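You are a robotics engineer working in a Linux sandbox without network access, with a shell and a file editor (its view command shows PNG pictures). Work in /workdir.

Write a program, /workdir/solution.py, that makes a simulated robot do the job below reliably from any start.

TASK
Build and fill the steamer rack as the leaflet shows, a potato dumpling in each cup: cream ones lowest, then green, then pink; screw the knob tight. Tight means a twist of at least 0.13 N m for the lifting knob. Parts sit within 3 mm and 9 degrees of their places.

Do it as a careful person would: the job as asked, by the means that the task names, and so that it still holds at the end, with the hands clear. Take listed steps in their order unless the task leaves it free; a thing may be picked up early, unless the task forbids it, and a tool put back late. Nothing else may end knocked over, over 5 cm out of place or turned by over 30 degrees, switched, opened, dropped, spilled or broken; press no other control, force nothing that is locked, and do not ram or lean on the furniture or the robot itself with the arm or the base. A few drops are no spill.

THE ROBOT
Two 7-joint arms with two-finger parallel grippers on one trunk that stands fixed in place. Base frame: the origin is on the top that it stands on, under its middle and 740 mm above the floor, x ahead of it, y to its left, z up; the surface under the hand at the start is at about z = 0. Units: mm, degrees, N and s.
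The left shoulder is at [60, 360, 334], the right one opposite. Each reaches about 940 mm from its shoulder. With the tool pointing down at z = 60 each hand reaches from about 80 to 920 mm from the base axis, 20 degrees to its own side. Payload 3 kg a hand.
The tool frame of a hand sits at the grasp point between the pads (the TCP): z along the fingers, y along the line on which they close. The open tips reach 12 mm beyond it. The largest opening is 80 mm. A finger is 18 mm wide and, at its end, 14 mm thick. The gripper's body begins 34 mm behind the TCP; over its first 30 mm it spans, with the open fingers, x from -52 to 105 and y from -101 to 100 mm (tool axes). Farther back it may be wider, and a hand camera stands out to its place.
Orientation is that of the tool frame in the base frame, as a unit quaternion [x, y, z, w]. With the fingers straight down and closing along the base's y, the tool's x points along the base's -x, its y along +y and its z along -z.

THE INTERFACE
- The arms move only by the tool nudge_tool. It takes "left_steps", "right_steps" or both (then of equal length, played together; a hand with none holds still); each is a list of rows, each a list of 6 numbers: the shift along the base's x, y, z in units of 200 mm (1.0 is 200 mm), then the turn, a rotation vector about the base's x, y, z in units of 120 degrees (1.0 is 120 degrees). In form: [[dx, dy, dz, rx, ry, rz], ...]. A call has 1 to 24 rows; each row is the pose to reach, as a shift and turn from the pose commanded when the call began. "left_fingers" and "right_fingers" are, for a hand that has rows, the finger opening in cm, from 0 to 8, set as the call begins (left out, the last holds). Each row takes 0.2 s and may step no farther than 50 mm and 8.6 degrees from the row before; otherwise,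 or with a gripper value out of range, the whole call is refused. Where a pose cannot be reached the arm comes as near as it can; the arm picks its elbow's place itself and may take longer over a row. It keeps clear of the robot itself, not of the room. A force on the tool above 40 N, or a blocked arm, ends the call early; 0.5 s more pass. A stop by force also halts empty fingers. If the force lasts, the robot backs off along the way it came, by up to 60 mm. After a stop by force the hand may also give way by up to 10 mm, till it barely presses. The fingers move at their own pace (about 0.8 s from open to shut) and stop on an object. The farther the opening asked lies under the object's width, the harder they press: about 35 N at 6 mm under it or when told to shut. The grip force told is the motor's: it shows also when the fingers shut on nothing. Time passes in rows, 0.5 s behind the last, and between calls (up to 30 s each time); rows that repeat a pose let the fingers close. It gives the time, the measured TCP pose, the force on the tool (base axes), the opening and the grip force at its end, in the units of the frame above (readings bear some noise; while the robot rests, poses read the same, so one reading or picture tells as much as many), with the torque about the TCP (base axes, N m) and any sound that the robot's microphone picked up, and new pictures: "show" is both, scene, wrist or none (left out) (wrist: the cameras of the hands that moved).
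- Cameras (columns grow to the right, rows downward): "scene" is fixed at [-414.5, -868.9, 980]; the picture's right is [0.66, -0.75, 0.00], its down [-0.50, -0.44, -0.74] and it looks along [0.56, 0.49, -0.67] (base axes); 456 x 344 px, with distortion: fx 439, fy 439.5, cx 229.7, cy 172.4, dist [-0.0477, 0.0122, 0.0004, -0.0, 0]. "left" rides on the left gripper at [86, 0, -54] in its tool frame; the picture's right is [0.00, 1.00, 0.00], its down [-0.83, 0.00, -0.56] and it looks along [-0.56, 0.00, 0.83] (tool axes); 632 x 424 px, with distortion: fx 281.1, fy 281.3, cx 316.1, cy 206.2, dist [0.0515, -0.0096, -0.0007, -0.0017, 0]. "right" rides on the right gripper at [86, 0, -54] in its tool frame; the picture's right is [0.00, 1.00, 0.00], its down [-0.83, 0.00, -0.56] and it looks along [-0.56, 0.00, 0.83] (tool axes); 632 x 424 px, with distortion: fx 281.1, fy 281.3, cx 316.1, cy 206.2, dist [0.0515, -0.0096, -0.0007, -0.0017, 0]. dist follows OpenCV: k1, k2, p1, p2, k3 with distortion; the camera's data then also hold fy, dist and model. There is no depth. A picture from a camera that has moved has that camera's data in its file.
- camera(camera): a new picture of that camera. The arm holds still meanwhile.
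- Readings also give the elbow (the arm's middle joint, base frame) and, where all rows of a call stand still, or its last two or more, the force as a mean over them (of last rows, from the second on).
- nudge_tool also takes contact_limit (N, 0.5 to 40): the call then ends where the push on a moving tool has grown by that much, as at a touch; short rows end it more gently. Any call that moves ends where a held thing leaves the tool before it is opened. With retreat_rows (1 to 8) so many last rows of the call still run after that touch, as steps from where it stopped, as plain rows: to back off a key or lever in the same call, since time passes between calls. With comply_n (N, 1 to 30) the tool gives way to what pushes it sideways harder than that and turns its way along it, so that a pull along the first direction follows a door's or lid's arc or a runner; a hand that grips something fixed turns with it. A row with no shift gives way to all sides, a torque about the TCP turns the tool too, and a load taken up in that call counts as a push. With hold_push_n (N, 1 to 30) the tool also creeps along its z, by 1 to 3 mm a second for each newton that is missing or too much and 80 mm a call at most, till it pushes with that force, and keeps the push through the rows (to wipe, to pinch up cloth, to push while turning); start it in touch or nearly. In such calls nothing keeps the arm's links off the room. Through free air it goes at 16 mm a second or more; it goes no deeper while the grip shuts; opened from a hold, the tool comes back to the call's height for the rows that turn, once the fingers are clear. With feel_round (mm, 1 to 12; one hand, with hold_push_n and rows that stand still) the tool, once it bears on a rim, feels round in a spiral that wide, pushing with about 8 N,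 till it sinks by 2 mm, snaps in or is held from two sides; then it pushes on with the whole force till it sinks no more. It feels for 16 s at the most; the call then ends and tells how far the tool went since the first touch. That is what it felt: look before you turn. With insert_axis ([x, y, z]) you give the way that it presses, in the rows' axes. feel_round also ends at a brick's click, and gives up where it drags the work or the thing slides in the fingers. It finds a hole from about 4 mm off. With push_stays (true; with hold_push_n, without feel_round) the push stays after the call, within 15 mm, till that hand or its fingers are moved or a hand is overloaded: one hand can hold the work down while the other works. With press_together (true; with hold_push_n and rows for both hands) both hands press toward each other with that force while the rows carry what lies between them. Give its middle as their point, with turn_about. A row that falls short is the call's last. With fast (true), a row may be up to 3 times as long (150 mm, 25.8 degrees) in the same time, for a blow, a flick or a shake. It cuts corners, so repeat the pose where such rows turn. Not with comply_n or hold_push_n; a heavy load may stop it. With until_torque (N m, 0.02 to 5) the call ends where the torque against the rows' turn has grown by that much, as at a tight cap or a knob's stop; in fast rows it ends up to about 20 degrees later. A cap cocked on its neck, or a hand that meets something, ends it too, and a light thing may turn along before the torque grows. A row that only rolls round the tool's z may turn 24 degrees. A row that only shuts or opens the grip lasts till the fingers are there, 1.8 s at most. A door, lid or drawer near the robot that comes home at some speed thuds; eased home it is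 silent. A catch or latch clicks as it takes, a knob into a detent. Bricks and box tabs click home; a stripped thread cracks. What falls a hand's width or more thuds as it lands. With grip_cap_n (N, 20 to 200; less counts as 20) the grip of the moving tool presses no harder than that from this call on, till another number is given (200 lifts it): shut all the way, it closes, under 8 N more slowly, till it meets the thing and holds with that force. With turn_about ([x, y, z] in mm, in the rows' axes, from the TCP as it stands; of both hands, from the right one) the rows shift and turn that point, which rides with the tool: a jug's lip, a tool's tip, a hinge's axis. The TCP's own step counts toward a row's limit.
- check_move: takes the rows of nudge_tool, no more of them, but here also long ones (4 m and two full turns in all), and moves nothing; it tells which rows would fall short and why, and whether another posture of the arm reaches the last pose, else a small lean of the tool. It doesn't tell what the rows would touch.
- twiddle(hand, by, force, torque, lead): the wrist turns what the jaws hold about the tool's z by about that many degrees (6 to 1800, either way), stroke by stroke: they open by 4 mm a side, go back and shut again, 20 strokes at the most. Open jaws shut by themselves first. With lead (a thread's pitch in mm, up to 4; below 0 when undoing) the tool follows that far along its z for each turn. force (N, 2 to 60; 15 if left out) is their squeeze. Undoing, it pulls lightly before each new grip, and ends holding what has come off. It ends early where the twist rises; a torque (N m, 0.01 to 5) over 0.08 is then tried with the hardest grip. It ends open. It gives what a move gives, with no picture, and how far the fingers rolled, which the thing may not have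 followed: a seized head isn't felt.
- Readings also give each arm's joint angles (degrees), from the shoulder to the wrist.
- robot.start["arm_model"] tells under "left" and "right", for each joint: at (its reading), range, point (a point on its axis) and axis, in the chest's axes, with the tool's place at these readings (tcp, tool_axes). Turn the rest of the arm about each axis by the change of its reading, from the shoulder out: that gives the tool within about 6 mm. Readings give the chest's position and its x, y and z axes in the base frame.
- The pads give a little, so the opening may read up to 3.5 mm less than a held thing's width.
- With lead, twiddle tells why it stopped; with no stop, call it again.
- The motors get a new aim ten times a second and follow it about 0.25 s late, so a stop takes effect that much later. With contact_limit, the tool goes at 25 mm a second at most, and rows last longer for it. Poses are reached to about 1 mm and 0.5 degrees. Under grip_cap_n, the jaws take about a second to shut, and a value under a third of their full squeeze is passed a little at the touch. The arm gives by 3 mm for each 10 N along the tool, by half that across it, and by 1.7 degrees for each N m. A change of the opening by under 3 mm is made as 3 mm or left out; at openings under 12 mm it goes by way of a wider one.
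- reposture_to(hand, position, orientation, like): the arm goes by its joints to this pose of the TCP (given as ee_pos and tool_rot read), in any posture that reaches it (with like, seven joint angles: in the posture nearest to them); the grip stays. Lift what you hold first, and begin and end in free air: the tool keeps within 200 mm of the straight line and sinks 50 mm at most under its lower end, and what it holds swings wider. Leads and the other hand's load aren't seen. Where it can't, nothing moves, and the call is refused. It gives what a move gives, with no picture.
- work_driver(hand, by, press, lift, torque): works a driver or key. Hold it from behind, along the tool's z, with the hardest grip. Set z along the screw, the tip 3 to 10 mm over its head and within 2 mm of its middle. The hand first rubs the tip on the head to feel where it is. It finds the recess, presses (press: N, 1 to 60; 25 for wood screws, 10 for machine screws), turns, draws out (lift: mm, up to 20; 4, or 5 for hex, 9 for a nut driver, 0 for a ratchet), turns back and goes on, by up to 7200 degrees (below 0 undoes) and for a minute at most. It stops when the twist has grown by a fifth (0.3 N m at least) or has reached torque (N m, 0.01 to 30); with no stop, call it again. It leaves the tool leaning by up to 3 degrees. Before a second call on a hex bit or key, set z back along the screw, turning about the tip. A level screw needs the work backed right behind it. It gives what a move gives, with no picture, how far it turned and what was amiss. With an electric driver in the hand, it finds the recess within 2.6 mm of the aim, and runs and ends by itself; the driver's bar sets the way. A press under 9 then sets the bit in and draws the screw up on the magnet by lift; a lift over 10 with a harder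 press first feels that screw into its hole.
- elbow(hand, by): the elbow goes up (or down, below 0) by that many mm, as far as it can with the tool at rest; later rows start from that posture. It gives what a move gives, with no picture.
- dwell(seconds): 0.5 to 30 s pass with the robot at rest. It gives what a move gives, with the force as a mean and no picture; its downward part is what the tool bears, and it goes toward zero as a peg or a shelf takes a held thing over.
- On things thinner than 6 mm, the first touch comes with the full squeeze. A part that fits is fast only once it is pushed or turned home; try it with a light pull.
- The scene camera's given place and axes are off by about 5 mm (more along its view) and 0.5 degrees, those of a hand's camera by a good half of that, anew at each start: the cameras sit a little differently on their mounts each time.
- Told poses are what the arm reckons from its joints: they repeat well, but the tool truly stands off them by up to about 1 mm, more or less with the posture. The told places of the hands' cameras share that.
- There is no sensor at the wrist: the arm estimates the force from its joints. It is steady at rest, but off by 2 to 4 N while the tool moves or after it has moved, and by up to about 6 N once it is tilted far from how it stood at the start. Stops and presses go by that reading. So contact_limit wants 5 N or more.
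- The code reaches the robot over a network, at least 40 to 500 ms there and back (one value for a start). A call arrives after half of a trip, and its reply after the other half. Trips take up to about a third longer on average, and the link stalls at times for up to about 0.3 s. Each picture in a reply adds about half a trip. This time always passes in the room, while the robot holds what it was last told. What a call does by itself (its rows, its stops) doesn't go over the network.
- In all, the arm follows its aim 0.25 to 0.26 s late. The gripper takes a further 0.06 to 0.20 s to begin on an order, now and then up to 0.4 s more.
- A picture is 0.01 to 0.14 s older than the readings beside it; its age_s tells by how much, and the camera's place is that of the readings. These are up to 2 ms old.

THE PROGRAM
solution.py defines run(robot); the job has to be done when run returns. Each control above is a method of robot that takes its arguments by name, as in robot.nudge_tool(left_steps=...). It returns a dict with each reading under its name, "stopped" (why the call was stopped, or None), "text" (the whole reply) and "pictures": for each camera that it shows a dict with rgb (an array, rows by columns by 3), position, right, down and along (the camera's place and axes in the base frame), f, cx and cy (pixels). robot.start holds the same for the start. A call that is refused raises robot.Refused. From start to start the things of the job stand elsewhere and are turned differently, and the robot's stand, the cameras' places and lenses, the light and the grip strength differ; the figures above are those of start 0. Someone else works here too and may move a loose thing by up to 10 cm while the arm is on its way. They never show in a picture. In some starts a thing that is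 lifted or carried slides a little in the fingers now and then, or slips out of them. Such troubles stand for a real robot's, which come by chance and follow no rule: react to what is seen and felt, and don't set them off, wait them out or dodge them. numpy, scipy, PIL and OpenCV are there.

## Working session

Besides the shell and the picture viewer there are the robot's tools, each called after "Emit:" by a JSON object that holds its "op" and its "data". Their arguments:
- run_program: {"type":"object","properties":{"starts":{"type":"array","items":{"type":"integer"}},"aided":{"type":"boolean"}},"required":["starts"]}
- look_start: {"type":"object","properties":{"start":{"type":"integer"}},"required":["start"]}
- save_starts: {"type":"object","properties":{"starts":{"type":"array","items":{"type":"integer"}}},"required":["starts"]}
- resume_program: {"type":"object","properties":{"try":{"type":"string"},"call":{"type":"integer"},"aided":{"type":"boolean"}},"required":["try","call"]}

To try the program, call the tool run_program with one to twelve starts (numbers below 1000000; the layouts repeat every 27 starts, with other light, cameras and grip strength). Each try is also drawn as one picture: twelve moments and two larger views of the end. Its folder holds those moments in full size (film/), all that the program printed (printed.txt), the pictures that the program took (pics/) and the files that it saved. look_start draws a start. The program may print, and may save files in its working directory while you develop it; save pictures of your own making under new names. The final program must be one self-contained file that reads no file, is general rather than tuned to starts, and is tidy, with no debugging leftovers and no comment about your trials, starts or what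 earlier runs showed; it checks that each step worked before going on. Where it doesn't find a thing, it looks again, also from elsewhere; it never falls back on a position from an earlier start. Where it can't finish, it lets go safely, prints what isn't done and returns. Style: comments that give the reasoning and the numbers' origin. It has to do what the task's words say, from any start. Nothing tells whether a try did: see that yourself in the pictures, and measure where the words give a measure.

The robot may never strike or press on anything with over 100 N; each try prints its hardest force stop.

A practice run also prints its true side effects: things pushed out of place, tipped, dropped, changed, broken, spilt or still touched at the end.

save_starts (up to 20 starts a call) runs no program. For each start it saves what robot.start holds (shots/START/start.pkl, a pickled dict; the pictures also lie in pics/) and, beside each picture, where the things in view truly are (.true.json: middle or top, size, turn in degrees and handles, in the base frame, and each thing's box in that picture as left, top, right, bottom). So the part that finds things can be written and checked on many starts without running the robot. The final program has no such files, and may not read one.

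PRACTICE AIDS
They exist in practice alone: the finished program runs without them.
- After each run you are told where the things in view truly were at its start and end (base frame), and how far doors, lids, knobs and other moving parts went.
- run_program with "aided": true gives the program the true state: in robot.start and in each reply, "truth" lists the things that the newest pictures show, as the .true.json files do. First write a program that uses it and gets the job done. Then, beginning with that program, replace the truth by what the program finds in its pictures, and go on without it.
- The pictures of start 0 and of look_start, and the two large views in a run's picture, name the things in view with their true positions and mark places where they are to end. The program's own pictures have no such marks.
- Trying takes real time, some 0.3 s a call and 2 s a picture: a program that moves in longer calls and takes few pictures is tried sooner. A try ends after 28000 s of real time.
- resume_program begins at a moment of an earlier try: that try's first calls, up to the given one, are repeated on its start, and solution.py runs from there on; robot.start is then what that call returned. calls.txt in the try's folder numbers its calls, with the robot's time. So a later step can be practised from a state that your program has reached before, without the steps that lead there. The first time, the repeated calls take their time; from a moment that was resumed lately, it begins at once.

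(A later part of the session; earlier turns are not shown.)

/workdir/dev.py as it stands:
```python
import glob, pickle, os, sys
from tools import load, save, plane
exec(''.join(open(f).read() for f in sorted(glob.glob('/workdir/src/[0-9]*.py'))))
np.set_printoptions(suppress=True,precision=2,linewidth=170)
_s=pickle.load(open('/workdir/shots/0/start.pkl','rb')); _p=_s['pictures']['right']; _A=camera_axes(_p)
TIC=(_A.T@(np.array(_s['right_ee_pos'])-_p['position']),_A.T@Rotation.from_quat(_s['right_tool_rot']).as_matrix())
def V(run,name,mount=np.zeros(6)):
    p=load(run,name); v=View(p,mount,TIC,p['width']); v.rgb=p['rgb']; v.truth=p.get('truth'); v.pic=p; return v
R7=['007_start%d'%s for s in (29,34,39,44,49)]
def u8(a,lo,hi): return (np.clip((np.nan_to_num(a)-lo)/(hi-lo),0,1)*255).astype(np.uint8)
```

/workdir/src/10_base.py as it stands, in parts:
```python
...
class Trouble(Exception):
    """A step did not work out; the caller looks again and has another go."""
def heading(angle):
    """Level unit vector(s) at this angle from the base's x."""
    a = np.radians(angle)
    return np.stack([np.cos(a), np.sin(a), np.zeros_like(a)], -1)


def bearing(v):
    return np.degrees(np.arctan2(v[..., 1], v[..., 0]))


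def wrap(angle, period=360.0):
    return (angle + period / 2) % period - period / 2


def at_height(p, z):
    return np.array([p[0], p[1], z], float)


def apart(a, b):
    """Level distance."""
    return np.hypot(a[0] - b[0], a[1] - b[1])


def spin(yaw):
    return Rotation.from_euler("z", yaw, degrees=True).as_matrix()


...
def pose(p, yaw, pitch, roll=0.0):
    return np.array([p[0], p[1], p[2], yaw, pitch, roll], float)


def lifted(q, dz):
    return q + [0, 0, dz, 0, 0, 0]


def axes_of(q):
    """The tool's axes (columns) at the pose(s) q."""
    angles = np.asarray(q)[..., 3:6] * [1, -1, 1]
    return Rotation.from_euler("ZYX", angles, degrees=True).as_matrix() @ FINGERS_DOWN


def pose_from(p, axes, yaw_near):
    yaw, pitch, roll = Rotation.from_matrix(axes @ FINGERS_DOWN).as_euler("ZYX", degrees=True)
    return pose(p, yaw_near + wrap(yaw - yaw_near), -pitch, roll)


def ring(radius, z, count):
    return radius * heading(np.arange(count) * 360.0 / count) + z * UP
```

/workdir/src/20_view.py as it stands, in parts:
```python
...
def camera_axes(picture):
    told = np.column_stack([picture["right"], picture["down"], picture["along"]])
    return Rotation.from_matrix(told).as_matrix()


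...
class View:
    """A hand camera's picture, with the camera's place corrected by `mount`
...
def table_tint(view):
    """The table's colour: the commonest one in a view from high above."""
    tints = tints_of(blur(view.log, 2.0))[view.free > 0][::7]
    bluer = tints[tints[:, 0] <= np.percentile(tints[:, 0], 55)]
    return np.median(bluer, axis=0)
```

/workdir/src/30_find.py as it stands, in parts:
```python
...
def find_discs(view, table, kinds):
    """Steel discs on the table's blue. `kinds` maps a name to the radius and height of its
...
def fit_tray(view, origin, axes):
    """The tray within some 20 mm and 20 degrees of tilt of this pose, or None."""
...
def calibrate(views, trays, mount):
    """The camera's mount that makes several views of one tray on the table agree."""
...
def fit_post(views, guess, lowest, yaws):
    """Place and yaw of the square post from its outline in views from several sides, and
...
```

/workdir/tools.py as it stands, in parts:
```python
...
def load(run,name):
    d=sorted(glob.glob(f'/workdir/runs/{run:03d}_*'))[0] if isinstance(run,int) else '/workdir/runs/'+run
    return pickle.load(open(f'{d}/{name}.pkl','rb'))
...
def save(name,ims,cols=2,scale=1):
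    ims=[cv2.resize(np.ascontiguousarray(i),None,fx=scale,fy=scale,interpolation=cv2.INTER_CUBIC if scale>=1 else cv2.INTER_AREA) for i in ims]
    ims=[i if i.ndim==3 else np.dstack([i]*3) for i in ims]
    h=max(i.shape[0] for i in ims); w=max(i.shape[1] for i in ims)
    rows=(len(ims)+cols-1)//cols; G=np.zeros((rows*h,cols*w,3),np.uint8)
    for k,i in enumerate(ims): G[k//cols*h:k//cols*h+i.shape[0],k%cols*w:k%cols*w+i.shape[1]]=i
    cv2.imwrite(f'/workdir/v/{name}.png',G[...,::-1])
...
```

```bash
cd /workdir; cat > src/40_room.py <<'EOF'
# ---------------------------------------------------------------- the arm in the room

def finger_boxes(opening):
    """Both fingers as boxes (low and high corner) in the tool's frame: tip, slant, root."""
    boxes = []
    for x, y0, y1, z0, z1 in ((9, 0, 15, -7, 12), (10, 8, 21, -16, -7), (10.5, 11, 27, -36, -16)):
        for side in (1, -1):
            ys = sorted([side * (opening / 2 + y0), side * (opening / 2 + y1)])
            boxes.append([[-x, ys[0], z0], [x, ys[1], z1]])
    return np.array(boxes, float)


def box_corners(low, high):
    return np.where(np.indices((2, 2, 2)).reshape(3, -1).T, high, low)


def prism(outline, y0, y1, step):
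    """Points on the mantle of a prism along the tool's y with this outline in x and z."""
    corners = np.array(outline, float)
    rim = np.vstack([np.linspace(a, b, int(np.linalg.norm(b - a) / step) + 1, endpoint=False)
                     for a, b in zip(corners, np.roll(corners, -1, 0))])
    return np.array([[x, y, z] for x, z in rim
                     for y in np.linspace(y0, y1, int((y1 - y0) / step) + 2)])


# The hand's body in the tool's frame, measured in pictures of it.
HAND_BODY = np.vstack([
    prism([(23, -34), (32, -60), (32, -75), (-32, -75), (-32, -60), (-23, -34)], -101, 101, 7),
    prism([(33, -85), (33, -160), (-33, -160), (-33, -85)], -95, 95, 12),
    prism([(-25, -44), (-25, -84), (-52, -84), (-52, -44)], -16, 16, 7),
    prism([(73, -63), (91.5, -50), (104.5, -69), (86, -82)], -13, 13, 6),
    prism([(31, -84), (73, -66), (80, -76), (31, -94)], -6, 6, 7),
    *[ring(46, z, 36) for z in range(-107, -170, -10)]])


def hand_points(opening):
    fingers = [prism([(low[0], low[2]), (high[0], low[2]), (high[0], high[2]), (low[0], high[2])],
                     low[1], high[1], 6.5) for low, high in finger_boxes(opening)]
    return np.vstack(fingers + [HAND_BODY])


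SHOULDER = np.array([60.0, -360.0, 334.0])
LAST_JOINT = np.radians(np.arange(-204, 115, 4.0))


def posture(poses):
    """For each pose: degrees left to the nearest joint limit, the elbow and the wrist.

    The links' lengths and the limits are those of robot.start["arm_model"]. For each angle
    of the last joint the rest follows in closed form; the arm likes its elbow high."""
    def dot(a, b):
        return (a * b).sum(-1)

    x, y, z = (axes_of(poses)[:, None, :, k] for k in range(3))
    crank = np.sin(LAST_JOINT)[:, None] * y - np.cos(LAST_JOINT)[:, None] * x
    wrist = poses[:, None, :3] - 207 * z - 88 * crank
    span = wrist - SHOULDER
    a, b = 316 * 384 - 82.5 ** 2, 82.5 * (316 + 384)
    with np.errstate(invalid="ignore"):
        q4 = np.arctan2(b, a) + np.arccos((dot(span, span) - 316 ** 2 - 384 ** 2 - 2 * 82.5 ** 2)
                                          / (2 * np.hypot(a, b)))
        along = 316 * np.cos(q4) + 82.5 * np.sin(q4) + 384
        aside = 82.5 * np.cos(q4) - 316 * np.sin(q4) - 82.5
        q6 = (np.arctan2(dot(span, crank), dot(span, z)) % (2 * np.pi)
              - np.arccos(along / np.hypot(dot(span, z), dot(span, crank))))
        forearm = np.cos(q6)[..., None] * z + np.sin(q6)[..., None] * crank
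        offset = (span - along[..., None] * forearm) / aside[..., None]
        q2 = np.arccos(np.cos(q4) * forearm[..., 2] - np.sin(q4) * offset[..., 2])
        q5 = np.arccos(np.clip(dot(np.cross(forearm, offset), np.cross(crank, z)), -1, 1))
    q2, q4, q5, q6 = np.degrees([q2, q4, q5, q6])
    slack = np.nan_to_num(np.min([99 - q2, 174 - q4, 164 - q5, q6 + 33, 179 - q6], 0), nan=-90)
    elbow = np.nan_to_num(wrist - 384 * forearm + 82.5 * offset)
    rows, best = np.arange(len(poses)), (elbow[..., 2] + 40 * np.minimum(slack, 6)).argmax(1)
    # A limit that is only avoided by swinging the elbow far down counts as reached.
    sunk = elbow[..., 2].max(1) - elbow[rows, best, 2]
    spare = np.minimum(slack[rows, best], (110 - sunk) / 10)
    # The last joint's range, as a yaw from the direction in which the arm reaches.
    turn = poses[:, 3] - bearing(poses[:, :3] - SHOULDER)
    return np.min([spare, turn + 115, 195 - turn], 0), elbow[rows, best], wrist[rows, best]


class Room:
    """What the arm has to miss: upright columns (x, y, radius, top) and the leaning leaflet."""

    def __init__(self, columns, leaflet):
        # The right arm's own base and the mast of the trunk.
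        self.columns = np.array([[*SHOULDER[:2], 85, 400], [0, 0, 85, 900], *columns], float)
        self.leaflet = leaflet

    def gap(self, points, enough):
        """Each point's distance from the nearest obstacle, up to `enough`."""
        gap = np.minimum(points[:, 2], enough)
        low, high = points.min(0) - enough, points.max(0) + enough
        for x, y, radius, top in self.columns:
            if top > low[2] and low[0] - radius < x < high[0] + radius \
                    and low[1] - radius < y < high[1] + radius:
                side = np.hypot(points[:, 0] - x, points[:, 1] - y) - radius
                gap = np.minimum(gap, np.maximum(side, points[:, 2] - top))
        if self.leaflet is not None:
            # It leans back by some 35 degrees and is under 300 mm high.
            middle, back, half = self.leaflet
            behind, along = (points - middle) @ back, (points - middle) @ np.cross(UP, back)
            gap = np.minimum(gap, np.max([0.5 * points[:, 2] - 0.87 * behind, abs(along) - half,
                                          points[:, 2] - 300], 0))
        return gap

    def clearance(self, poses, points, enough=12.0):
        """For each pose, the least gap of these points of the tool's frame and of the forearm;
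        far below zero where the arm does not reach."""
        spare, elbows, wrists = posture(poses)
        out = np.full(len(poses), -99.0)
        for k in np.flatnonzero(spare > 2):
            axes = axes_of(poses[k])
            # Wrist and forearm as balls of 62 mm.
            neck = poses[k, :3] - np.outer([190, 230], axes[:, 2])
            links = np.vstack([neck, np.linspace(wrists[k], elbows[k], 9)[:5]])
            arm = self.gap(links, 62 + enough).min() - 62
            out[k] = min(arm, self.gap(points @ axes.T + poses[k, :3], enough).min())
        return out


def poses_for(point, held, yaws, pitch):
    """The poses at these yaws that bring the tool frame's point `held` to `point`."""
    poses = np.array([pose(point, yaw, pitch) for yaw in yaws])
    poses[:, :3] -= axes_of(poses) @ held
    return poses
EOF
cat > t3.py <<'EOF'
from dev import *
import json,time
def layout(n):
    T={}
    for f in glob.glob(f'shots/{n}/pics/*.true.json'):
        for t in json.load(open(f))['things']: T[(t['name'],tuple(t['centre']))]=t
    return list(T.values())
YAWS=np.arange(-150,270,10.)
def held_for(p): return np.array([3.5*np.sign(p)*min(1,abs(p)/20),0,7.])
H=hand_points(46)
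def cups(foot,fy,level=0):
    z=26+46*level; cs=at_height(foot,z)+CUPS@spin(fy).T; out=[]
    for k,c in enumerate(cs):
        cols=[[*foot[:2],7.1,189],[*foot[:2],12.5,z+46],[*foot[:2],73,z+13.5]]+[[*o[:2],20,z+33] for j,o in enumerate(cs) if j!=k]
        R=Room(cols,(np.array([590,-250,0.]),np.array([1.,0,0]),300)); row={}
        for p in (20,12,-15,-25,-35,-45):
            P=poses_for(c+[0,0,17.5+12],held_for(p),YAWS,p); cl=R.clearance(P,H); row[p]=(cl.max(),YAWS[cl.argmax()],(cl>3).sum())
        out.append((bearing(c-at_height(foot,z)),row))
    return out
if __name__=='__main__':
  for n in range(0,27,3):
    T=layout(n); f=[t for t in T if 'foot' in t['name']][0]; t0=time.time()
    o=cups(np.array(f['centre']),f['yaw']); print(n,f['centre'][:2],round(time.time()-t0,1))
    for b,row in o:
        if abs(wrap(b-200))<100: print('   %4d'%b,' '.join('%d:%4.1f@%d/%d'%(p,*v) for p,v in row.items()))
EOF
python t3.py
```

```text
0 [384.0, -209.0] 0.4
    129 20: 7.7@-10/7 12: 8.0@-10/2 -15: 8.7@90/7 -25: 8.6@90/5 -35: 7.9@90/5 -45: 8.6@90/9
   -141 20: 7.7@80/4 12: 8.0@80/4 -15: 8.7@180/3 -25: 3.9@-90/1 -35: 4.2@-90/1 -45: 3.9@-90/1
3 [379.0, -217.0] 0.4
    -64 20: 7.4@160/8 12: 7.7@160/4 -15: 8.1@-20/4 -25: 6.4@-20/2 -35: 7.1@-20/2 -45: 8.6@-60/8
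    116 20: 7.4@-20/6 12: 7.7@-20/2 -15: 8.2@80/6 -25: 7.8@80/4 -35: 7.8@80/4 -45: 8.6@100/9
   -154 20: 7.4@70/2 12: 7.7@70/4 -15: 8.2@170/3 -25: 0.6@150/0 -35: 1.0@150/0 -45: 1.7@150/0
6 [337.0, -196.0] 0.4
    142 20: 6.3@0/6 12: 6.1@0/2 -15: 8.6@180/7 -25: 7.6@100/3 -35: 7.1@100/3 -45: 8.6@140/9
   -128 20: 6.3@90/2 12: 6.1@90/2 -15: 6.8@-80/1 -25: 5.9@-80/1 -35: 5.0@-80/1 -45: 5.3@-80/1
9 [333.0, -230.0] 0.4
    136 20: 5.5@-40/5 12: 7.7@0/2 -15: 8.2@100/6 -25: 7.8@100/2 -35: 7.8@100/2 -45: 8.6@120/8
   -133 20: 5.4@90/1 12: 5.7@90/2 -15: 5.2@-90/1 -25: 6.4@-90/1 -35: 7.1@-90/1 -45: 6.0@-90/1
12 [378.0, -217.0] 0.4
    147 20: 6.4@-80/7 12: 8.2@10/3 -15: 8.4@110/7 -25: 8.4@110/2 -35: 8.4@110/2 -45: 8.6@140/7
   -123 20: 7.4@100/4 12: 8.2@100/3 -15: 8.4@200/6 -25: 7.0@-80/2 -35: 7.1@-80/2 -45: 7.6@-90/2
15 [377.0, -229.0] 0.4
    -62 20: 7.4@160/8 12: 8.2@160/3 -15: 8.1@-20/5 -25: 7.0@-20/2 -35: 7.1@-20/2 -45: 8.6@-60/8
    117 20: 7.4@-20/6 12: 8.2@-20/1 -15: 8.4@80/7 -25: 8.4@80/4 -35: 8.4@80/4 -45: 8.6@110/10
   -153 20: 7.4@70/1 12: 8.2@70/3 -15: 8.4@170/2 -25:-0.0@150/0 -35: 0.3@150/0 -45: 1.1@150/0
18 [370.0, -237.0] 0.4
    138 20: 7.4@0/7 12: 8.6@0/2 -15: 8.6@100/7 -25: 8.5@100/2 -35: 8.5@100/2 -45: 8.6@140/8
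   -131 20: 7.4@90/3 12: 8.6@90/3 -15: 8.1@-90/2 -25: 7.6@-90/2 -35: 7.1@-90/2 -45: 7.1@-90/2
21 [361.0, -192.0] 0.4
    136 20: 7.4@0/6 12: 8.2@0/1 -15: 8.4@100/7 -25: 8.4@100/4 -35: 8.4@100/3 -45: 8.6@140/9
   -133 20: 7.4@90/2 12: 8.2@90/3 -15: 7.4@180/2 -25: 2.6@-80/0 -35: 2.9@-80/0 -45: 3.0@-80/0
24 [357.0, -237.0] 0.4
    130 20: 7.5@-10/4 12: 7.4@-10/2 -15: 8.2@170/8 -25: 8.6@90/4 -35: 7.3@90/4 -45: 8.6@120/9
   -140 20: 7.5@80/2 12: 7.4@80/3 -15: 5.5@-90/1 -25: 4.6@-90/1 -35: 4.2@-90/1 -45: 4.4@-90/1
```

```bash
cd /workdir; cat > src/50_hand.py <<'EOF'
# ---------------------------------------------------------------- moving the hand

NO_LOAD = np.zeros((0, 3))


def steps_along(waypoints, stride):
    """Poses after the first waypoint, at most `stride` mm and 8 degrees apart."""
    steps = []
    for a, b in zip(waypoints, waypoints[1:]):
        count = max(np.linalg.norm((b - a)[:3]) / stride, np.linalg.norm((b - a)[3:]) / 8)
        steps.extend(np.linspace(a, b, int(np.ceil(count)) + 1)[1:])
    return np.array(steps or waypoints[-1:])


def rows_for(start, poses):
    """The poses as rows of nudge_tool."""
    turns = Rotation.from_matrix(axes_of(poses) @ axes_of(start).T).as_rotvec(degrees=True)
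    return np.hstack([(poses[:, :3] - start[:3]) / 200, turns / 120]).tolist()


class Hand:
    """One of the hands: its moves, its grip and its camera."""

    def __init__(self, robot, side):
        self.robot, self.side = robot, side
        self.mount = np.zeros(6)
        self.pose = np.zeros(6)
        self.note(robot.start)
        picture = robot.start["pictures"][side]
        to_camera = camera_axes(picture).T
        self.tool_in_camera = (to_camera @ (self.pose[:3] - picture["position"]),
                               to_camera @ axes_of(self.pose))

    def note(self, reply):
        """Takes in the readings of a reply."""
        axes = Rotation.from_quat(reply[self.side + "_tool_rot"]).as_matrix()
        self.pose = pose_from(reply[self.side + "_ee_pos"], axes, self.pose[3])
        self.opening, self.grip = reply[self.side + "_width"], reply[self.side + "_grasp_force"]
        self.force = np.array(reply[self.side + "_wrist_force"])
        return reply

    def nudge(self, poses, opening=None, **options):
        """One call through these poses; tells why it was stopped, if it was."""
        options[self.side + "_steps"] = rows_for(self.pose, np.array(poses))
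        if opening is not None:
            options[self.side + "_fingers"] = float(np.clip(opening / 10, 0, 8))
        return self.note(self.robot.nudge_tool(**options))["stopped"]

    def follow(self, waypoints, stride=45.0, **options):
        """Goes through the waypoints and comes to rest; tells why it was stopped, if it was."""
        steps = steps_along([self.pose, *waypoints], stride)
        steps = np.vstack([steps, steps[-1], steps[-1]])
        # Twenty rows keep the turn of a call under half a revolution.
        for part in np.array_split(steps, int(np.ceil(len(steps) / 20))):
            stopped = self.nudge(part, **options)
            if stopped:
                return stopped
            if np.linalg.norm((part[-1] - self.pose)[:3]) > 6 or abs(part[-1] - self.pose)[3:].max() > 4:
                return "out of reach"
        return None

    def go(self, *waypoints, **options):
        stopped = self.follow(waypoints, **options)
        if stopped:
            raise Trouble(f"a move was cut short: {stopped}")

    def settle(self, goal):
        """Goes exactly there: a longer move ends up to a millimetre off."""
        for _ in range(3):
            if np.linalg.norm((goal - self.pose)[:3]) < 0.2 and abs(goal - self.pose)[3:].max() < 0.2:
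                break
            self.go(goal, stride=10)

    def fingers(self, opening):
        self.nudge([self.pose] * 3, opening=opening)

    def look(self):
        picture = self.robot.camera(camera=self.side)["pictures"][self.side]
        return View(picture, self.mount, self.tool_in_camera, self.opening)

    def aimed_at(self, point, distance, yaw, pitch):
        """The pose whose camera has this point in the middle of its picture."""
        shift, axes = self.tool_in_camera
        return poses_for(point, axes.T @ (distance * UP - shift), [yaw], pitch)[0]

    def way_to(self, goal, room, load):
        """Waypoints to the goal that keep the hand and its load 15 mm clear of everything,
        but for the first stretch straight up and the last one straight down."""
        points = np.vstack([hand_points(self.opening), load])

        def is_clear(poses):
            return room.clearance(np.array(poses), points, 16.0) >= 15

        def clear_above(q):
            poses = [lifted(q, dz) for dz in range(0, 300, 15)]
            return poses[np.argmax(is_clear(poses))]

        first, last = clear_above(self.pose), clear_above(goal)
        middle = (first + last) / 2
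        outward = np.r_[heading(bearing(middle[:3] - SHOULDER)), 0, 0, 0]
        for top in np.arange(max(first[2], last[2]), 460, 30):
            high_first, high_last = lifted(first, top - first[2]), lifted(last, top - last[2])
            # Close to the shoulder the elbow cannot fold far enough; a bulge avoids that.
            for bulge in (0, 70, 140):
                peak = lifted(middle, top - middle[2]) + bulge * outward
                for a, b in ((high_first, high_last), (first, high_last), (high_first, last),
                             (first, last)):
                    way = [first, a, peak, b, last]
                    if is_clear(steps_along(way, 20)).all():
                        return way + [goal]
        raise Trouble("there is no clear way")

    def travel(self, goal, room, load=NO_LOAD):
        self.go(*self.way_to(goal, room, load), stride=28.0 if len(load) else 45.0)
EOF
cat > dbg.py <<'EOF'

# ---- development only
import pickle
np.set_printoptions(suppress=True, precision=2, linewidth=200)
_look = Hand.look
_count = [0]
def look(self, name=None):
    r = self.robot.camera(camera=self.side); p = dict(r["pictures"][self.side])
    p.update(width=self.opening, truth=r.get("truth"), mount=self.mount, tic=self.tool_in_camera, t=r["t"])
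    _count[0] += 1
    name = name or "%03d" % _count[0]
    pickle.dump(p, open(name + ".pkl", "wb"))
    v = View(p, self.mount, self.tool_in_camera, self.opening); v.truth = r.get("truth"); v.name = name
    return v
Hand.look = look
def sh(H, tag): print(tag, H.pose, "F", H.force, "w", H.opening, H.grip)
def truth(v, k): return [t for t in v.truth if k in t["name"]]
def tr(v, *ks):
    for k in ks:
        for t in truth(v, k): print("     T", t["name"], t["centre"], t["yaw"], t["tilt"])
EOF
cat > ex6.py <<'EOF'
def run(robot):
    L=Hand(robot,'left'); H=Hand(robot,'right')
    L.go(pose([380,480,500],0,0))
    H.go(pose(at_height(H.pose,340),0,0))
    H.go(H.aimed_at([430,-130,0],420,0,-34)); v=H.look('s1'); table=table_tint(v)
    D=find_discs(v,table,dict(tray=(TRAY_R,3),foot=(FOOT_R,FOOT_RIM)))
    print(D)
    foot=[c for n,c,s in D if n=='foot'][0]; trays=[c for n,c,s in D if n=='tray']
    c=at_height(min(trays,key=lambda t:apart(t,[460,0])),0)
    room=Room([[*foot[:2],20,190]]+[[*t[:2],76,18] for t in trays],None)
    vs=[]
    for k,(yaw,pit) in enumerate([(-10,-34),(125,-34),(60,-10)]):
        H.travel(H.aimed_at(c,190,yaw,pit),room); vs.append(H.look(f'c{k}'))
    ts=[fit_tray(v,c,np.eye(3)) for v in vs]
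    H.mount,e=calibrate(vs,ts,H.mount); print('mount',H.mount,e)
    H.travel(H.aimed_at(at_height(foot,0),350,45,-34),room); v=H.look('f0'); tr(v,'foot')
    foot=[c for n,c,s in find_discs(v,table,dict(foot=(FOOT_R,FOOT_RIM)))][0]
    vs=[]
    for k,a in enumerate((0,60,-60)):
        eye=at_height(foot,300)+75*heading(45+a)
        H.travel(poses_for(eye,np.array([86,0,-54.]),[45],-45)[0],room); vs.append(H.look(f'p{k}'))
    tr(vs[-1],'foot')
    post,yaw,q=fit_post(vs,foot,45,np.arange(0,90,2.)); print('post',post,yaw,q)
    for k,(d,z) in enumerate([(0,250),(15,250),(35,250)]):
        H.go(poses_for(at_height(post,z)+d*heading(45),np.array([86,0,-54.]),[45],-45)[0]); H.look(f't{k}')
    room=Room([[*post[:2],8,190],[*post[:2],68,26]],None)
    t=fit_tray(View(pickle.load(open('c0.pkl','rb')),H.mount,H.tool_in_camera,80),c,np.eye(3))
    y=wrap(t.yaw+45-45,90)+45
    g=pose(at_height(t.origin,18)+(CUP_AT+4.5)*heading(y),y,-45)
    H.fingers(62); H.travel(lifted(g,60),room); v=H.look('g0'); t=fit_tray(v,t.origin,t.axes); print('tray',t.origin,t.yaw,t.tilt,len(t.model))
    g=pose(at_height(t.origin,18)+(CUP_AT+4.5)*heading(y),y,-45)
    H.go(lifted(g,6)); print(H.follow([lifted(g,-4)],stride=1.5,contact_limit=6)); sh(H,'touch')
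    H.fingers(0); sh(H,'grip'); H.go(lifted(H.pose,40),stride=10); v=H.look('g1')
    t=fit_tray(v,t.origin+[0,0,40],t.axes); print('held',t.origin,t.yaw,t.tilt,len(t.model))
    def hold(v,t): return v.tool_axes.T@(t.origin-v.tcp), v.tool_axes.T@t.axes
    o,A=hold(v,t); print(o)
    def carry(z,ty):
        axes=spin(ty)@A.T
        return pose_from(at_height(post,z)-axes@o,axes,45)
    ty=min((yaw+90*k for k in range(-4,4)),key=lambda a:abs(carry(0,a)[3]-45))
    load=ring(76,0,60)@A.T+o; load=np.vstack([load,ring(40,0,30)@A.T+o,[o]])
    H.travel(carry(205,ty),room,load)
    for z in (205,193,182,177):
        H.settle(carry(z,ty)); v=H.look(f'i{z}'); t=fit_tray(v,v.tcp+v.tool_axes@o,v.tool_axes@A); print(z,t.origin-post,round(wrap(t.yaw-yaw,90),1),round(t.tilt,2),len(t.model),H.force); o,A=hold(v,t)
    for z in (170,160,120,70,27):
        print(H.follow([carry(z,ty)],stride=2 if z>150 else 5,contact_limit=8)); v=H.look(f'i{z}'); t=fit_tray(v,v.tcp+v.tool_axes@o,v.tool_axes@A); print(z,t.origin-post,round(wrap(t.yaw-yaw,90),1),round(t.tilt,2),len(t.model),H.force); tr(v,'foot')
        if abs(t.origin[2]-z)>2: return
    H.fingers(62); H.go(lifted(H.pose,60)); v=H.look('done'); t=fit_tray(v,t.origin,t.axes); print('seated',t.origin-post,round(wrap(t.yaw-yaw,90),1),round(t.tilt,2),len(t.model)); tr(v,'foot','tray')
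    H.go(lifted(H.pose,130))
EOF
cat > mk.sh <<'EOF'
#!/bin/bash
# mk.sh [extra files]: solution.py = src + extras
cd /workdir; python - "$@" <<'PY'
import glob,sys
parts=[open(f).read().rstrip('\n')+'\n' for f in sorted(glob.glob('src/[0-9]*.py'))+sys.argv[1:]]
open('solution.py','w').write('\n\n'.join(parts))
PY
python -m py_compile solution.py
EOF
chmod +x mk.sh; ./mk.sh dbg.py ex6.py
```

```text
(no output)
```

Emit:
{"op": "run_program", "data": {"starts": [1,29,44], "aided": true}}

```text
start 1: the program crashed; ended at 8 s after 4 calls; force stops 0; side effects: none; picture: runs/008_start1/film.png
truly, at the start (base frame, mm): steamer foot middle [320.0, -204.0, 94.0], turned -89.0 degrees; plain dumpling middle [238.0, -621.0, 25.0], turned -79.0 degrees; plain dumpling middle [379.0, -592.0, 25.0], turned -79.0 degrees; plain dumpling middle [308.0, -606.0, 25.0], turned -79.0 degrees; plain dumpling middle [211.0, -487.0, 25.0], turned -79.0 degrees; steamer tray middle [265.0, -30.0, 9.0], turned -88.0 degrees; spacer tube middle [206.0, -159.0, 14.0], turned -71.0 degrees; spinach dumpling middle [365.0, -526.0, 25.0], turned -79.0 degrees; spinach dumpling middle [339.0, -392.0, 25.0], turned -79.0 degrees; spinach dumpling middle [224.0, -554.0, 25.0], turned -79.0 degrees; spinach dumpling middle [295.0, -540.0, 25.0], turned -79.0 degrees; steamer tray middle [458.0, -23.0, 9.0], turned -98.0 degrees; spacer tube middle [193.0, -208.0, 14.0], turned -89.0 degrees; beet dumpling middle [282.0, -473.0, 25.0], turned -79.0 degrees; beet dumpling middle [352.0, -459.0, 25.0], turned -79.0 degrees; beet dumpling middle [198.0, -421.0, 25.0], turned -79.0 degrees
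truly, at the end (base frame, mm): steamer foot middle [320.0, -204.0, 94.0], turned -89.0 degrees; plain dumpling middle [238.0, -621.0, 25.0], turned -79.0 degrees; plain dumpling middle [379.0, -592.0, 25.0], turned -79.0 degrees; plain dumpling middle [308.0, -606.0, 25.0], turned -79.0 degrees; plain dumpling middle [211.0, -487.0, 25.0], turned -79.0 degrees; steamer tray middle [265.0, -30.0, 9.0], turned -88.0 degrees; spacer tube middle [206.0, -159.0, 14.0], turned -71.0 degrees; spinach dumpling middle [365.0, -526.0, 25.0], turned -79.0 degrees; spinach dumpling middle [339.0, -392.0, 25.0], turned -79.0 degrees; spinach dumpling middle [224.0, -554.0, 25.0], turned -79.0 degrees; spinach dumpling middle [295.0, -540.0, 25.0], turned -79.0 degrees; steamer tray middle [458.0, -23.0, 9.0], turned -98.0 degrees; spacer tube middle [193.0, -208.0, 14.0], turned -89.0 degrees; beet dumpling middle [282.0, -473.0, 25.0], turned -79.0 degrees; beet dumpling middle [352.0, -459.0, 25.0], turned -79.0 degrees; beet dumpling middle [198.0, -421.0, 25.0], turned -79.0 degrees
Traceback (most recent call last):
  File "solution.py", line 818, in run
    H.go(H.aimed_at([430,-130,0],420,0,-34)); v=H.look('s1'); table=table_tint(v)
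                                                ~~~~~~^^^^^^
  File "solution.py", line 800, in look
    p.update(width=self.opening, truth=r.get("truth"), mount=self.mount, tic=self.tool_in_camera, t=r["t"])
                                                                                                    ~^^^^^
KeyError: 't'

start 29: the program crashed; ended at 8 s after 4 calls; force stops 0; side effects: none; picture: runs/008_start29/film.png
truly, at the start (base frame, mm): steamer foot middle [348.0, -232.0, 94.0], turned -95.0 degrees; plain dumpling middle [224.0, -610.0, 25.0], turned -89.0 degrees; plain dumpling middle [368.0, -606.0, 25.0], turned -89.0 degrees; plain dumpling middle [296.0, -608.0, 25.0], turned -89.0 degrees; plain dumpling middle [221.0, -474.0, 25.0], turned -89.0 degrees; steamer tray middle [244.0, -24.0, 9.0], turned -81.0 degrees; spacer tube middle [181.0, -142.0, 14.0], turned -81.0 degrees; spinach dumpling middle [366.0, -538.0, 25.0], turned -89.0 degrees; spinach dumpling middle [363.0, -402.0, 25.0], turned -89.0 degrees; spinach dumpling middle [223.0, -542.0, 25.0], turned -89.0 degrees; spinach dumpling middle [295.0, -540.0, 25.0], turned -89.0 degrees; steamer tray middle [449.0, -19.0, 9.0], turned -103.0 degrees; spacer tube middle [225.0, -168.0, 14.0], turned -110.0 degrees; beet dumpling middle [293.0, -472.0, 25.0], turned -89.0 degrees; beet dumpling middle [365.0, -470.0, 25.0], turned -89.0 degrees; beet dumpling middle [220.0, -406.0, 25.0], turned -89.0 degrees
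truly, at the end (base frame, mm): steamer foot middle [348.0, -232.0, 94.0], turned -95.0 degrees; plain dumpling middle [224.0, -610.0, 25.0], turned -89.0 degrees; plain dumpling middle [368.0, -606.0, 25.0], turned -89.0 degrees; plain dumpling middle [296.0, -608.0, 25.0], turned -89.0 degrees; plain dumpling middle [221.0, -474.0, 25.0], turned -89.0 degrees; steamer tray middle [244.0, -24.0, 9.0], turned -81.0 degrees; spacer tube middle [181.0, -142.0, 14.0], turned -81.0 degrees; spinach dumpling middle [366.0, -538.0, 25.0], turned -89.0 degrees; spinach dumpling middle [363.0, -402.0, 25.0], turned -89.0 degrees; spinach dumpling middle [223.0, -542.0, 25.0], turned -89.0 degrees; spinach dumpling middle [295.0, -540.0, 25.0], turned -89.0 degrees; steamer tray middle [449.0, -19.0, 9.0], turned -103.0 degrees; spacer tube middle [225.0, -168.0, 14.0], turned -110.0 degrees; beet dumpling middle [293.0, -472.0, 25.0], turned -89.0 degrees; beet dumpling middle [365.0, -470.0, 25.0], turned -89.0 degrees; beet dumpling middle [220.0, -406.0, 25.0], turned -89.0 degrees
Traceback (most recent call last):
  File "solution.py", line 818, in run
    H.go(H.aimed_at([430,-130,0],420,0,-34)); v=H.look('s1'); table=table_tint(v)
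                                                ~~~~~~^^^^^^
  File "solution.py", line 800, in look
    p.update(width=self.opening, truth=r.get("truth"), mount=self.mount, tic=self.tool_in_camera, t=r["t"])
                                                                                                    ~^^^^^
KeyError: 't'

start 44: the program crashed; ended at 8 s after 4 calls; force stops 0; side effects: none; picture: runs/008_start44/film.png
truly, at the start (base frame, mm): steamer foot middle [329.0, -236.0, 94.0], turned -97.0 degrees; plain dumpling middle [239.0, -597.0, 25.0], turned -84.0 degrees; plain dumpling middle [382.0, -581.0, 25.0], turned -84.0 degrees; plain dumpling middle [311.0, -589.0, 25.0], turned -84.0 degrees; plain dumpling middle [224.0, -462.0, 25.0], turned -84.0 degrees; steamer tray middle [263.0, -35.0, 9.0], turned -91.0 degrees; spacer tube middle [173.0, -172.0, 14.0], turned -96.0 degrees; spinach dumpling middle [375.0, -513.0, 25.0], turned -84.0 degrees; spinach dumpling middle [360.0, -378.0, 25.0], turned -84.0 degrees; spinach dumpling middle [232.0, -529.0, 25.0], turned -84.0 degrees; spinach dumpling middle [303.0, -521.0, 25.0], turned -84.0 degrees; steamer tray middle [454.0, -26.0, 9.0], turned -111.0 degrees; spacer tube middle [216.0, -202.0, 14.0], turned -90.0 degrees; beet dumpling middle [296.0, -454.0, 25.0], turned -84.0 degrees; beet dumpling middle [367.0, -446.0, 25.0], turned -84.0 degrees; beet dumpling middle [217.0, -394.0, 25.0], turned -84.0 degrees
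truly, at the end (base frame, mm): steamer foot middle [329.0, -236.0, 94.0], turned -97.0 degrees; plain dumpling middle [239.0, -597.0, 25.0], turned -84.0 degrees; plain dumpling middle [382.0, -581.0, 25.0], turned -84.0 degrees; plain dumpling middle [311.0, -589.0, 25.0], turned -84.0 degrees; plain dumpling middle [224.0, -462.0, 25.0], turned -84.0 degrees; steamer tray middle [263.0, -35.0, 9.0], turned -91.0 degrees; spacer tube middle [173.0, -172.0, 14.0], turned -96.0 degrees; spinach dumpling middle [375.0, -513.0, 25.0], turned -84.0 degrees; spinach dumpling middle [360.0, -378.0, 25.0], turned -84.0 degrees; spinach dumpling middle [232.0, -529.0, 25.0], turned -84.0 degrees; spinach dumpling middle [303.0, -521.0, 25.0], turned -84.0 degrees; steamer tray middle [454.0, -26.0, 9.0], turned -111.0 degrees; spacer tube middle [216.0, -202.0, 14.0], turned -90.0 degrees; beet dumpling middle [296.0, -454.0, 25.0], turned -84.0 degrees; beet dumpling middle [367.0, -446.0, 25.0], turned -84.0 degrees; beet dumpling middle [217.0, -394.0, 25.0], turned -84.0 degrees
Traceback (most recent call last):
  File "solution.py", line 818, in run
    H.go(H.aimed_at([430,-130,0],420,0,-34)); v=H.look('s1'); table=table_tint(v)
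                                                ~~~~~~^^^^^^
  File "solution.py", line 800, in look
    p.update(width=self.opening, truth=r.get("truth"), mount=self.mount, tic=self.tool_in_camera, t=r["t"])
                                                                                                    ~^^^^^
KeyError: 't'
```

```bash
cd /workdir; sed -i 's/, t=r\["t"\])/)/' dbg.py; ./mk.sh dbg.py ex6.py
```

```text
(no output)
```

Emit:
{"op": "run_program", "data": {"starts": [1], "aided": true}}

```text
start 1: the program ran to its end; ended at 67 s after 52 calls; force stops 0; side effects: steam tray1 is still touched; picture: runs/009_start1/film.png
truly, at the start (base frame, mm): steamer foot middle [320.0, -204.0, 94.0], turned -89.0 degrees; plain dumpling middle [238.0, -621.0, 25.0], turned -79.0 degrees; plain dumpling middle [379.0, -592.0, 25.0], turned -79.0 degrees; plain dumpling middle [308.0, -606.0, 25.0], turned -79.0 degrees; plain dumpling middle [211.0, -487.0, 25.0], turned -79.0 degrees; steamer tray middle [265.0, -30.0, 9.0], turned -88.0 degrees; spacer tube middle [206.0, -159.0, 14.0], turned -71.0 degrees; spinach dumpling middle [365.0, -526.0, 25.0], turned -79.0 degrees; spinach dumpling middle [339.0, -392.0, 25.0], turned -79.0 degrees; spinach dumpling middle [224.0, -554.0, 25.0], turned -79.0 degrees; spinach dumpling middle [295.0, -540.0, 25.0], turned -79.0 degrees; steamer tray middle [458.0, -23.0, 9.0], turned -98.0 degrees; spacer tube middle [193.0, -208.0, 14.0], turned -89.0 degrees; beet dumpling middle [282.0, -473.0, 25.0], turned -79.0 degrees; beet dumpling middle [352.0, -459.0, 25.0], turned -79.0 degrees; beet dumpling middle [198.0, -421.0, 25.0], turned -79.0 degrees
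truly, at the end (base frame, mm): steamer foot middle [320.0, -204.0, 94.0], turned -89.0 degrees; plain dumpling middle [238.0, -621.0, 25.0], turned -79.0 degrees; plain dumpling middle [379.0, -592.0, 25.0], turned -79.0 degrees; plain dumpling middle [308.0, -606.0, 25.0], turned -79.0 degrees; plain dumpling middle [211.0, -487.0, 25.0], turned -79.0 degrees; steamer tray middle [265.0, -30.0, 9.0], turned -88.0 degrees; spacer tube middle [206.0, -159.0, 14.0], turned -71.0 degrees; spinach dumpling middle [365.0, -526.0, 25.0], turned -79.0 degrees; spinach dumpling middle [339.0, -392.0, 25.0], turned -79.0 degrees; spinach dumpling middle [224.0, -554.0, 25.0], turned -79.0 degrees; spinach dumpling middle [295.0, -540.0, 25.0], turned -79.0 degrees; steamer tray middle [321.0, -204.0, 183.0], turned -89.0 degrees; spacer tube middle [193.0, -208.0, 14.0], turned -89.0 degrees; beet dumpling middle [282.0, -473.0, 25.0], turned -79.0 degrees; beet dumpling middle [352.0, -459.0, 25.0], turned -79.0 degrees; beet dumpling middle [198.0, -421.0, 25.0], turned -79.0 degrees
[('tray', array([271.01, -28.89,   3.  ]), np.float32(0.95127964)), ('tray', array([241.01, 185.61,   3.  ]), np.float32(0.9440295)), ('foot', array([ 326.31, -201.61,   11.  ]), np.float32(0.91192216)), ('tray', array([464.51, -22.89,   3.  ]), np.float32(0.91087794))]
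mount [-0.25 -3.55  0.82  0.04 -0.06  0.15] 0.11548079738689504
     T steamer foot [320.0, -204.0, 94.0] -89.0 0
     T steamer foot [320.0, -204.0, 94.0] -89.0 0
post [ 321.49 -203.62    0.  ] 0.75 3.315316177895562
tray [460.1  -23.16   0.07] -8.724875206899847 0.22706385934544998 68
stopped in row 7 (right hand): the force on the tool changed by as much as was asked; the commanded pose now lies on the row's line, as far along as the tool got
touch [502.4    7.3   17.9   36.42 -45.12  -0.15] F [ 1.4 -1.2  3.4] w 61.9 0.1
grip [502.5    7.    18.    36.63 -44.66   0.18] F [ 2.2 -1.8  2.6] w 47.9 37.6
held [453.81 -20.71  40.41] -17.196180530403154 0.23126482551502334 68
[26.08  7.12 52.53]
205 [  0.4   -0.19 206.54] -0.1 0.54 68 [1.  0.5 0. ]
193 [  0.67  -0.69 194.25] -0.1 0.2 68 [ 2.1 -1.7  0.4]
182 [  0.74  -0.89 183.05] -0.1 0.1 68 [ 2.  -1.6  0.7]
177 [  0.88  -0.64 177.62] -0.1 0.13 68 [ 2.4 -2.1  1.1]
None
170 [  1.04  -0.66 173.91] -0.1 2.33 68 [-1.2 -1.4  3. ]
     T steamer foot [320.0, -204.0, 94.0] -89.0 0
```

```bash
cd /workdir; tail -24 runs/009_start1/calls.txt | cut -c1-220; cat >> dev.py <<'EOF'
def W(run,name):
    p=load(run,name); v=View(p,p['mount'],p['tic'],p['width']); v.rgb=p['rgb']; v.truth=p.get('truth'); v.pic=p; return v
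EOF
python -c "
from dev import *
for n in ['i205','i193','i182','i177','i170']:
    v=W(9,n); print(n,v.tcp,pose_from(v.tcp,v.tool_axes,45)[3:])
save('a',[W(9,n).rgb for n in ['t0','t2','i193','i177']],2,1)
"
```

```text
29 40.3 s nudge_tool
30 42.3 s nudge_tool
31 43.6 s nudge_tool
32 45.5 s nudge_tool
33 45.5 s camera
34 49.5 s nudge_tool
35 50.8 s nudge_tool
36 51.9 s nudge_tool
37 53.1 s nudge_tool
38 53.2 s camera
39 54.8 s nudge_tool
40 56.0 s nudge_tool
41 57.2 s nudge_tool
42 57.3 s camera
43 58.9 s nudge_tool
44 60.1 s nudge_tool
45 61.3 s nudge_tool
46 61.4 s camera
47 62.8 s nudge_tool
48 64.0 s nudge_tool
49 65.2 s nudge_tool
50 65.2 s camera
51 67.2 s nudge_tool
52 67.3 s camera
i205 [ 360.04 -162.94  225.74] [ 54.03 -44.68  -0.27]
i193 [ 360.43 -163.42  213.24] [ 54.3  -44.92   0.09]
i182 [ 360.6  -163.62  201.86] [ 54.51 -45.15   0.4 ]
i177 [ 360.7  -163.41  196.62] [ 54.49 -44.98   0.37]
i170 [ 361.01 -163.08  190.6 ] [ 54.67 -45.59   0.28]
```

View /workdir/v/a.png

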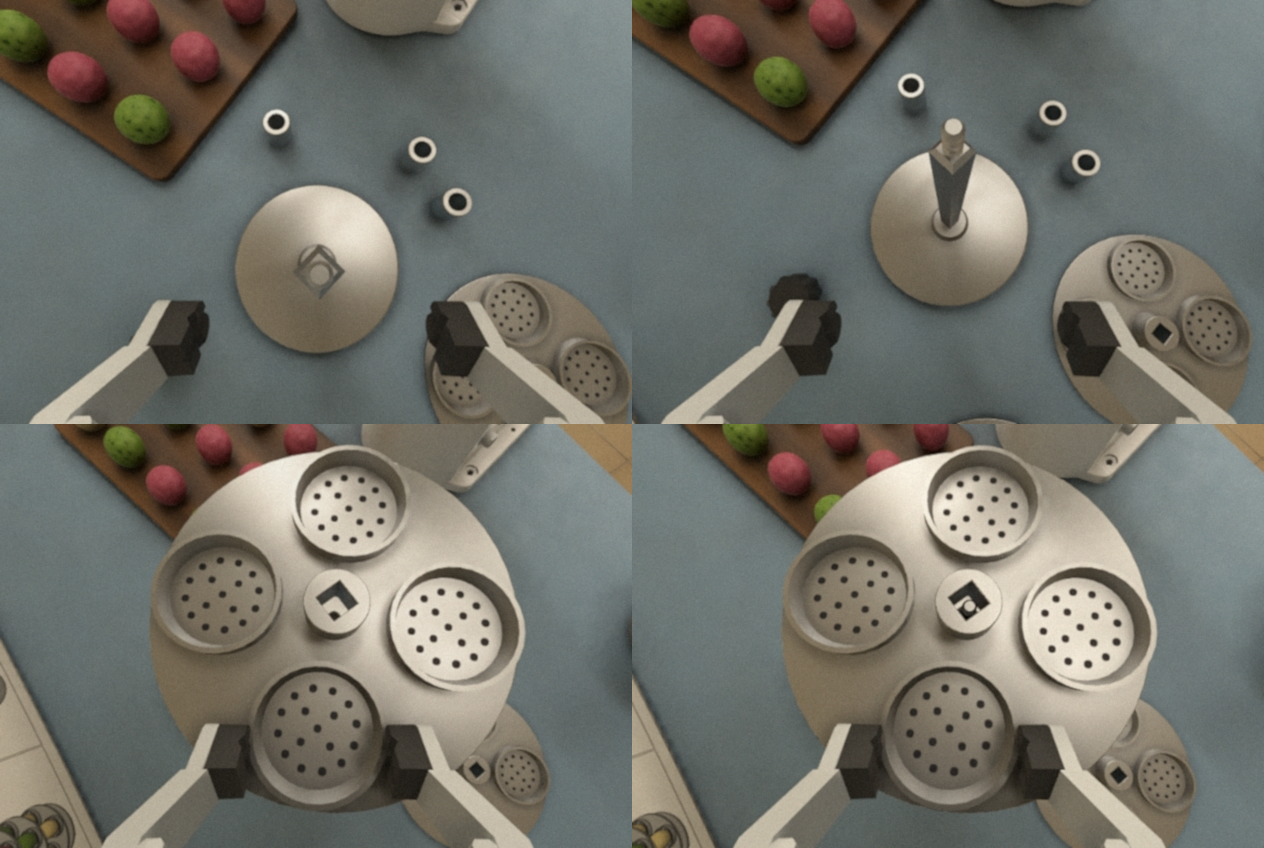

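```bash
cd /workdir; cat > ex7.py <<'EOF'
def run(robot):
    H=Hand(robot,'right'); H.pose[3]=wrap(H.pose[3]); p0=H.pose.copy(); print(robot.start['text'][:600])
    def raw(d,n=3):
        a=H.pose.copy(); r=H.note(robot.nudge_tool(right_steps=[[d[0]/200,d[1]/200,d[2]/200,0,0,0]]*n)); print(d,n,'moved',(H.pose-a),'tot',(H.pose-p0)[:3],H.force)
    for k in range(2): raw([0,0,0])
    for k in range(4): raw([0,0,1])
    raw([0,0,0],10)
    for k in range(4): raw([0,0,-1])
    for k in range(3): raw([0.5,0,0])
    for k in range(3): raw([-0.5,0,0])
    for k in range(3): raw([0,0.3,0])
    raw([0,0,10]); raw([0,0,0]); raw([0,0,-10]); raw([0,0,0]); raw([0,0,0],15)
    raw([10,0,0]); raw([0,0,0]);raw([-10,0,0]); raw([0,0,0]); raw([0,10,0]); raw([0,-10,0]); raw([0,0,0])
    H.note(robot.dwell(seconds=3)); print(H.pose-p0)
EOF
./mk.sh dbg.py ex7.py
```

```text
(no output)
```

Emit:
{"op": "resume_program", "data": {"try": "009_start1", "call": 37, "aided": true}}

```text
start 1: the program crashed; ended at 53 s after 0 calls; force stops 0; side effects: steam tray1 is still touched; picture: runs/010_start1/film.png
truly, at the start (base frame, mm): steamer foot middle [320.0, -204.0, 94.0], turned -89.0 degrees; plain dumpling middle [238.0, -621.0, 25.0], turned -79.0 degrees; plain dumpling middle [379.0, -592.0, 25.0], turned -79.0 degrees; plain dumpling middle [308.0, -606.0, 25.0], turned -79.0 degrees; plain dumpling middle [211.0, -487.0, 25.0], turned -79.0 degrees; steamer tray middle [265.0, -30.0, 9.0], turned -88.0 degrees; spacer tube middle [206.0, -159.0, 14.0], turned -71.0 degrees; spinach dumpling middle [365.0, -526.0, 25.0], turned -79.0 degrees; spinach dumpling middle [339.0, -392.0, 25.0], turned -79.0 degrees; spinach dumpling middle [224.0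, -554.0, 25.0], turned -79.0 degrees; spinach dumpling middle [295.0, -540.0, 25.0], turned -79.0 degrees; steamer tray middle [458.0, -23.0, 9.0], turned -98.0 degrees; spacer tube middle [193.0, -208.0, 14.0], turned -89.0 degrees; beet dumpling middle [282.0, -473.0, 25.0], turned -79.0 degrees; beet dumpling middle [352.0, -459.0, 25.0], turned -79.0 degrees; beet dumpling middle [198.0, -421.0, 25.0], turned -79.0 degrees
truly, at the end (base frame, mm): steamer foot middle [320.0, -204.0, 94.0], turned -89.0 degrees; plain dumpling middle [238.0, -621.0, 25.0], turned -79.0 degrees; plain dumpling middle [379.0, -592.0, 25.0], turned -79.0 degrees; plain dumpling middle [308.0, -606.0, 25.0], turned -79.0 degrees; plain dumpling middle [211.0, -487.0, 25.0], turned -79.0 degrees; steamer tray middle [265.0, -30.0, 9.0], turned -88.0 degrees; spacer tube middle [206.0, -159.0, 14.0], turned -71.0 degrees; spinach dumpling middle [365.0, -526.0, 25.0], turned -79.0 degrees; spinach dumpling middle [339.0, -392.0, 25.0], turned -79.0 degrees; spinach dumpling middle [224.0, -554.0, 25.0], turned -79.0 degrees; spinach dumpling middle [295.0, -540.0, 25.0], turned -79.0 degrees; steamer tray middle [320.0, -204.0, 215.0], turned -89.0 degrees; spacer tube middle [193.0, -208.0, 14.0], turned -89.0 degrees; beet dumpling middle [282.0, -473.0, 25.0], turned -79.0 degrees; beet dumpling middle [352.0, -459.0, 25.0], turned -79.0 degrees; beet dumpling middle [198.0, -421.0, 25.0], turned -79.0 degrees
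Traceback (most recent call last):
  File "solution.py", line 815, in run
    H=Hand(robot,'right'); H.pose[3]=wrap(H.pose[3]); p0=H.pose.copy(); print(robot.start['text'][:600])
  File "solution.py", line 704, in __init__
    picture = robot.start["pictures"][side]
              ~~~~~~~~~~~~~~~~~~~~~~~^^^^^^
KeyError: 'right'
```

```bash
cd /workdir; cat >> dbg.py <<'EOF'
def prime(robot):
    s = dict(robot.dwell(seconds=0.5)); p = robot.camera(camera="right")["pictures"]["right"]
    s["pictures"] = dict(right=p, left=p); robot.start = s
EOF
sed -i 's/^def run(robot):/def run(robot):\n    prime(robot)/' ex7.py; ./mk.sh dbg.py ex7.py
```

```text
(no output)
```

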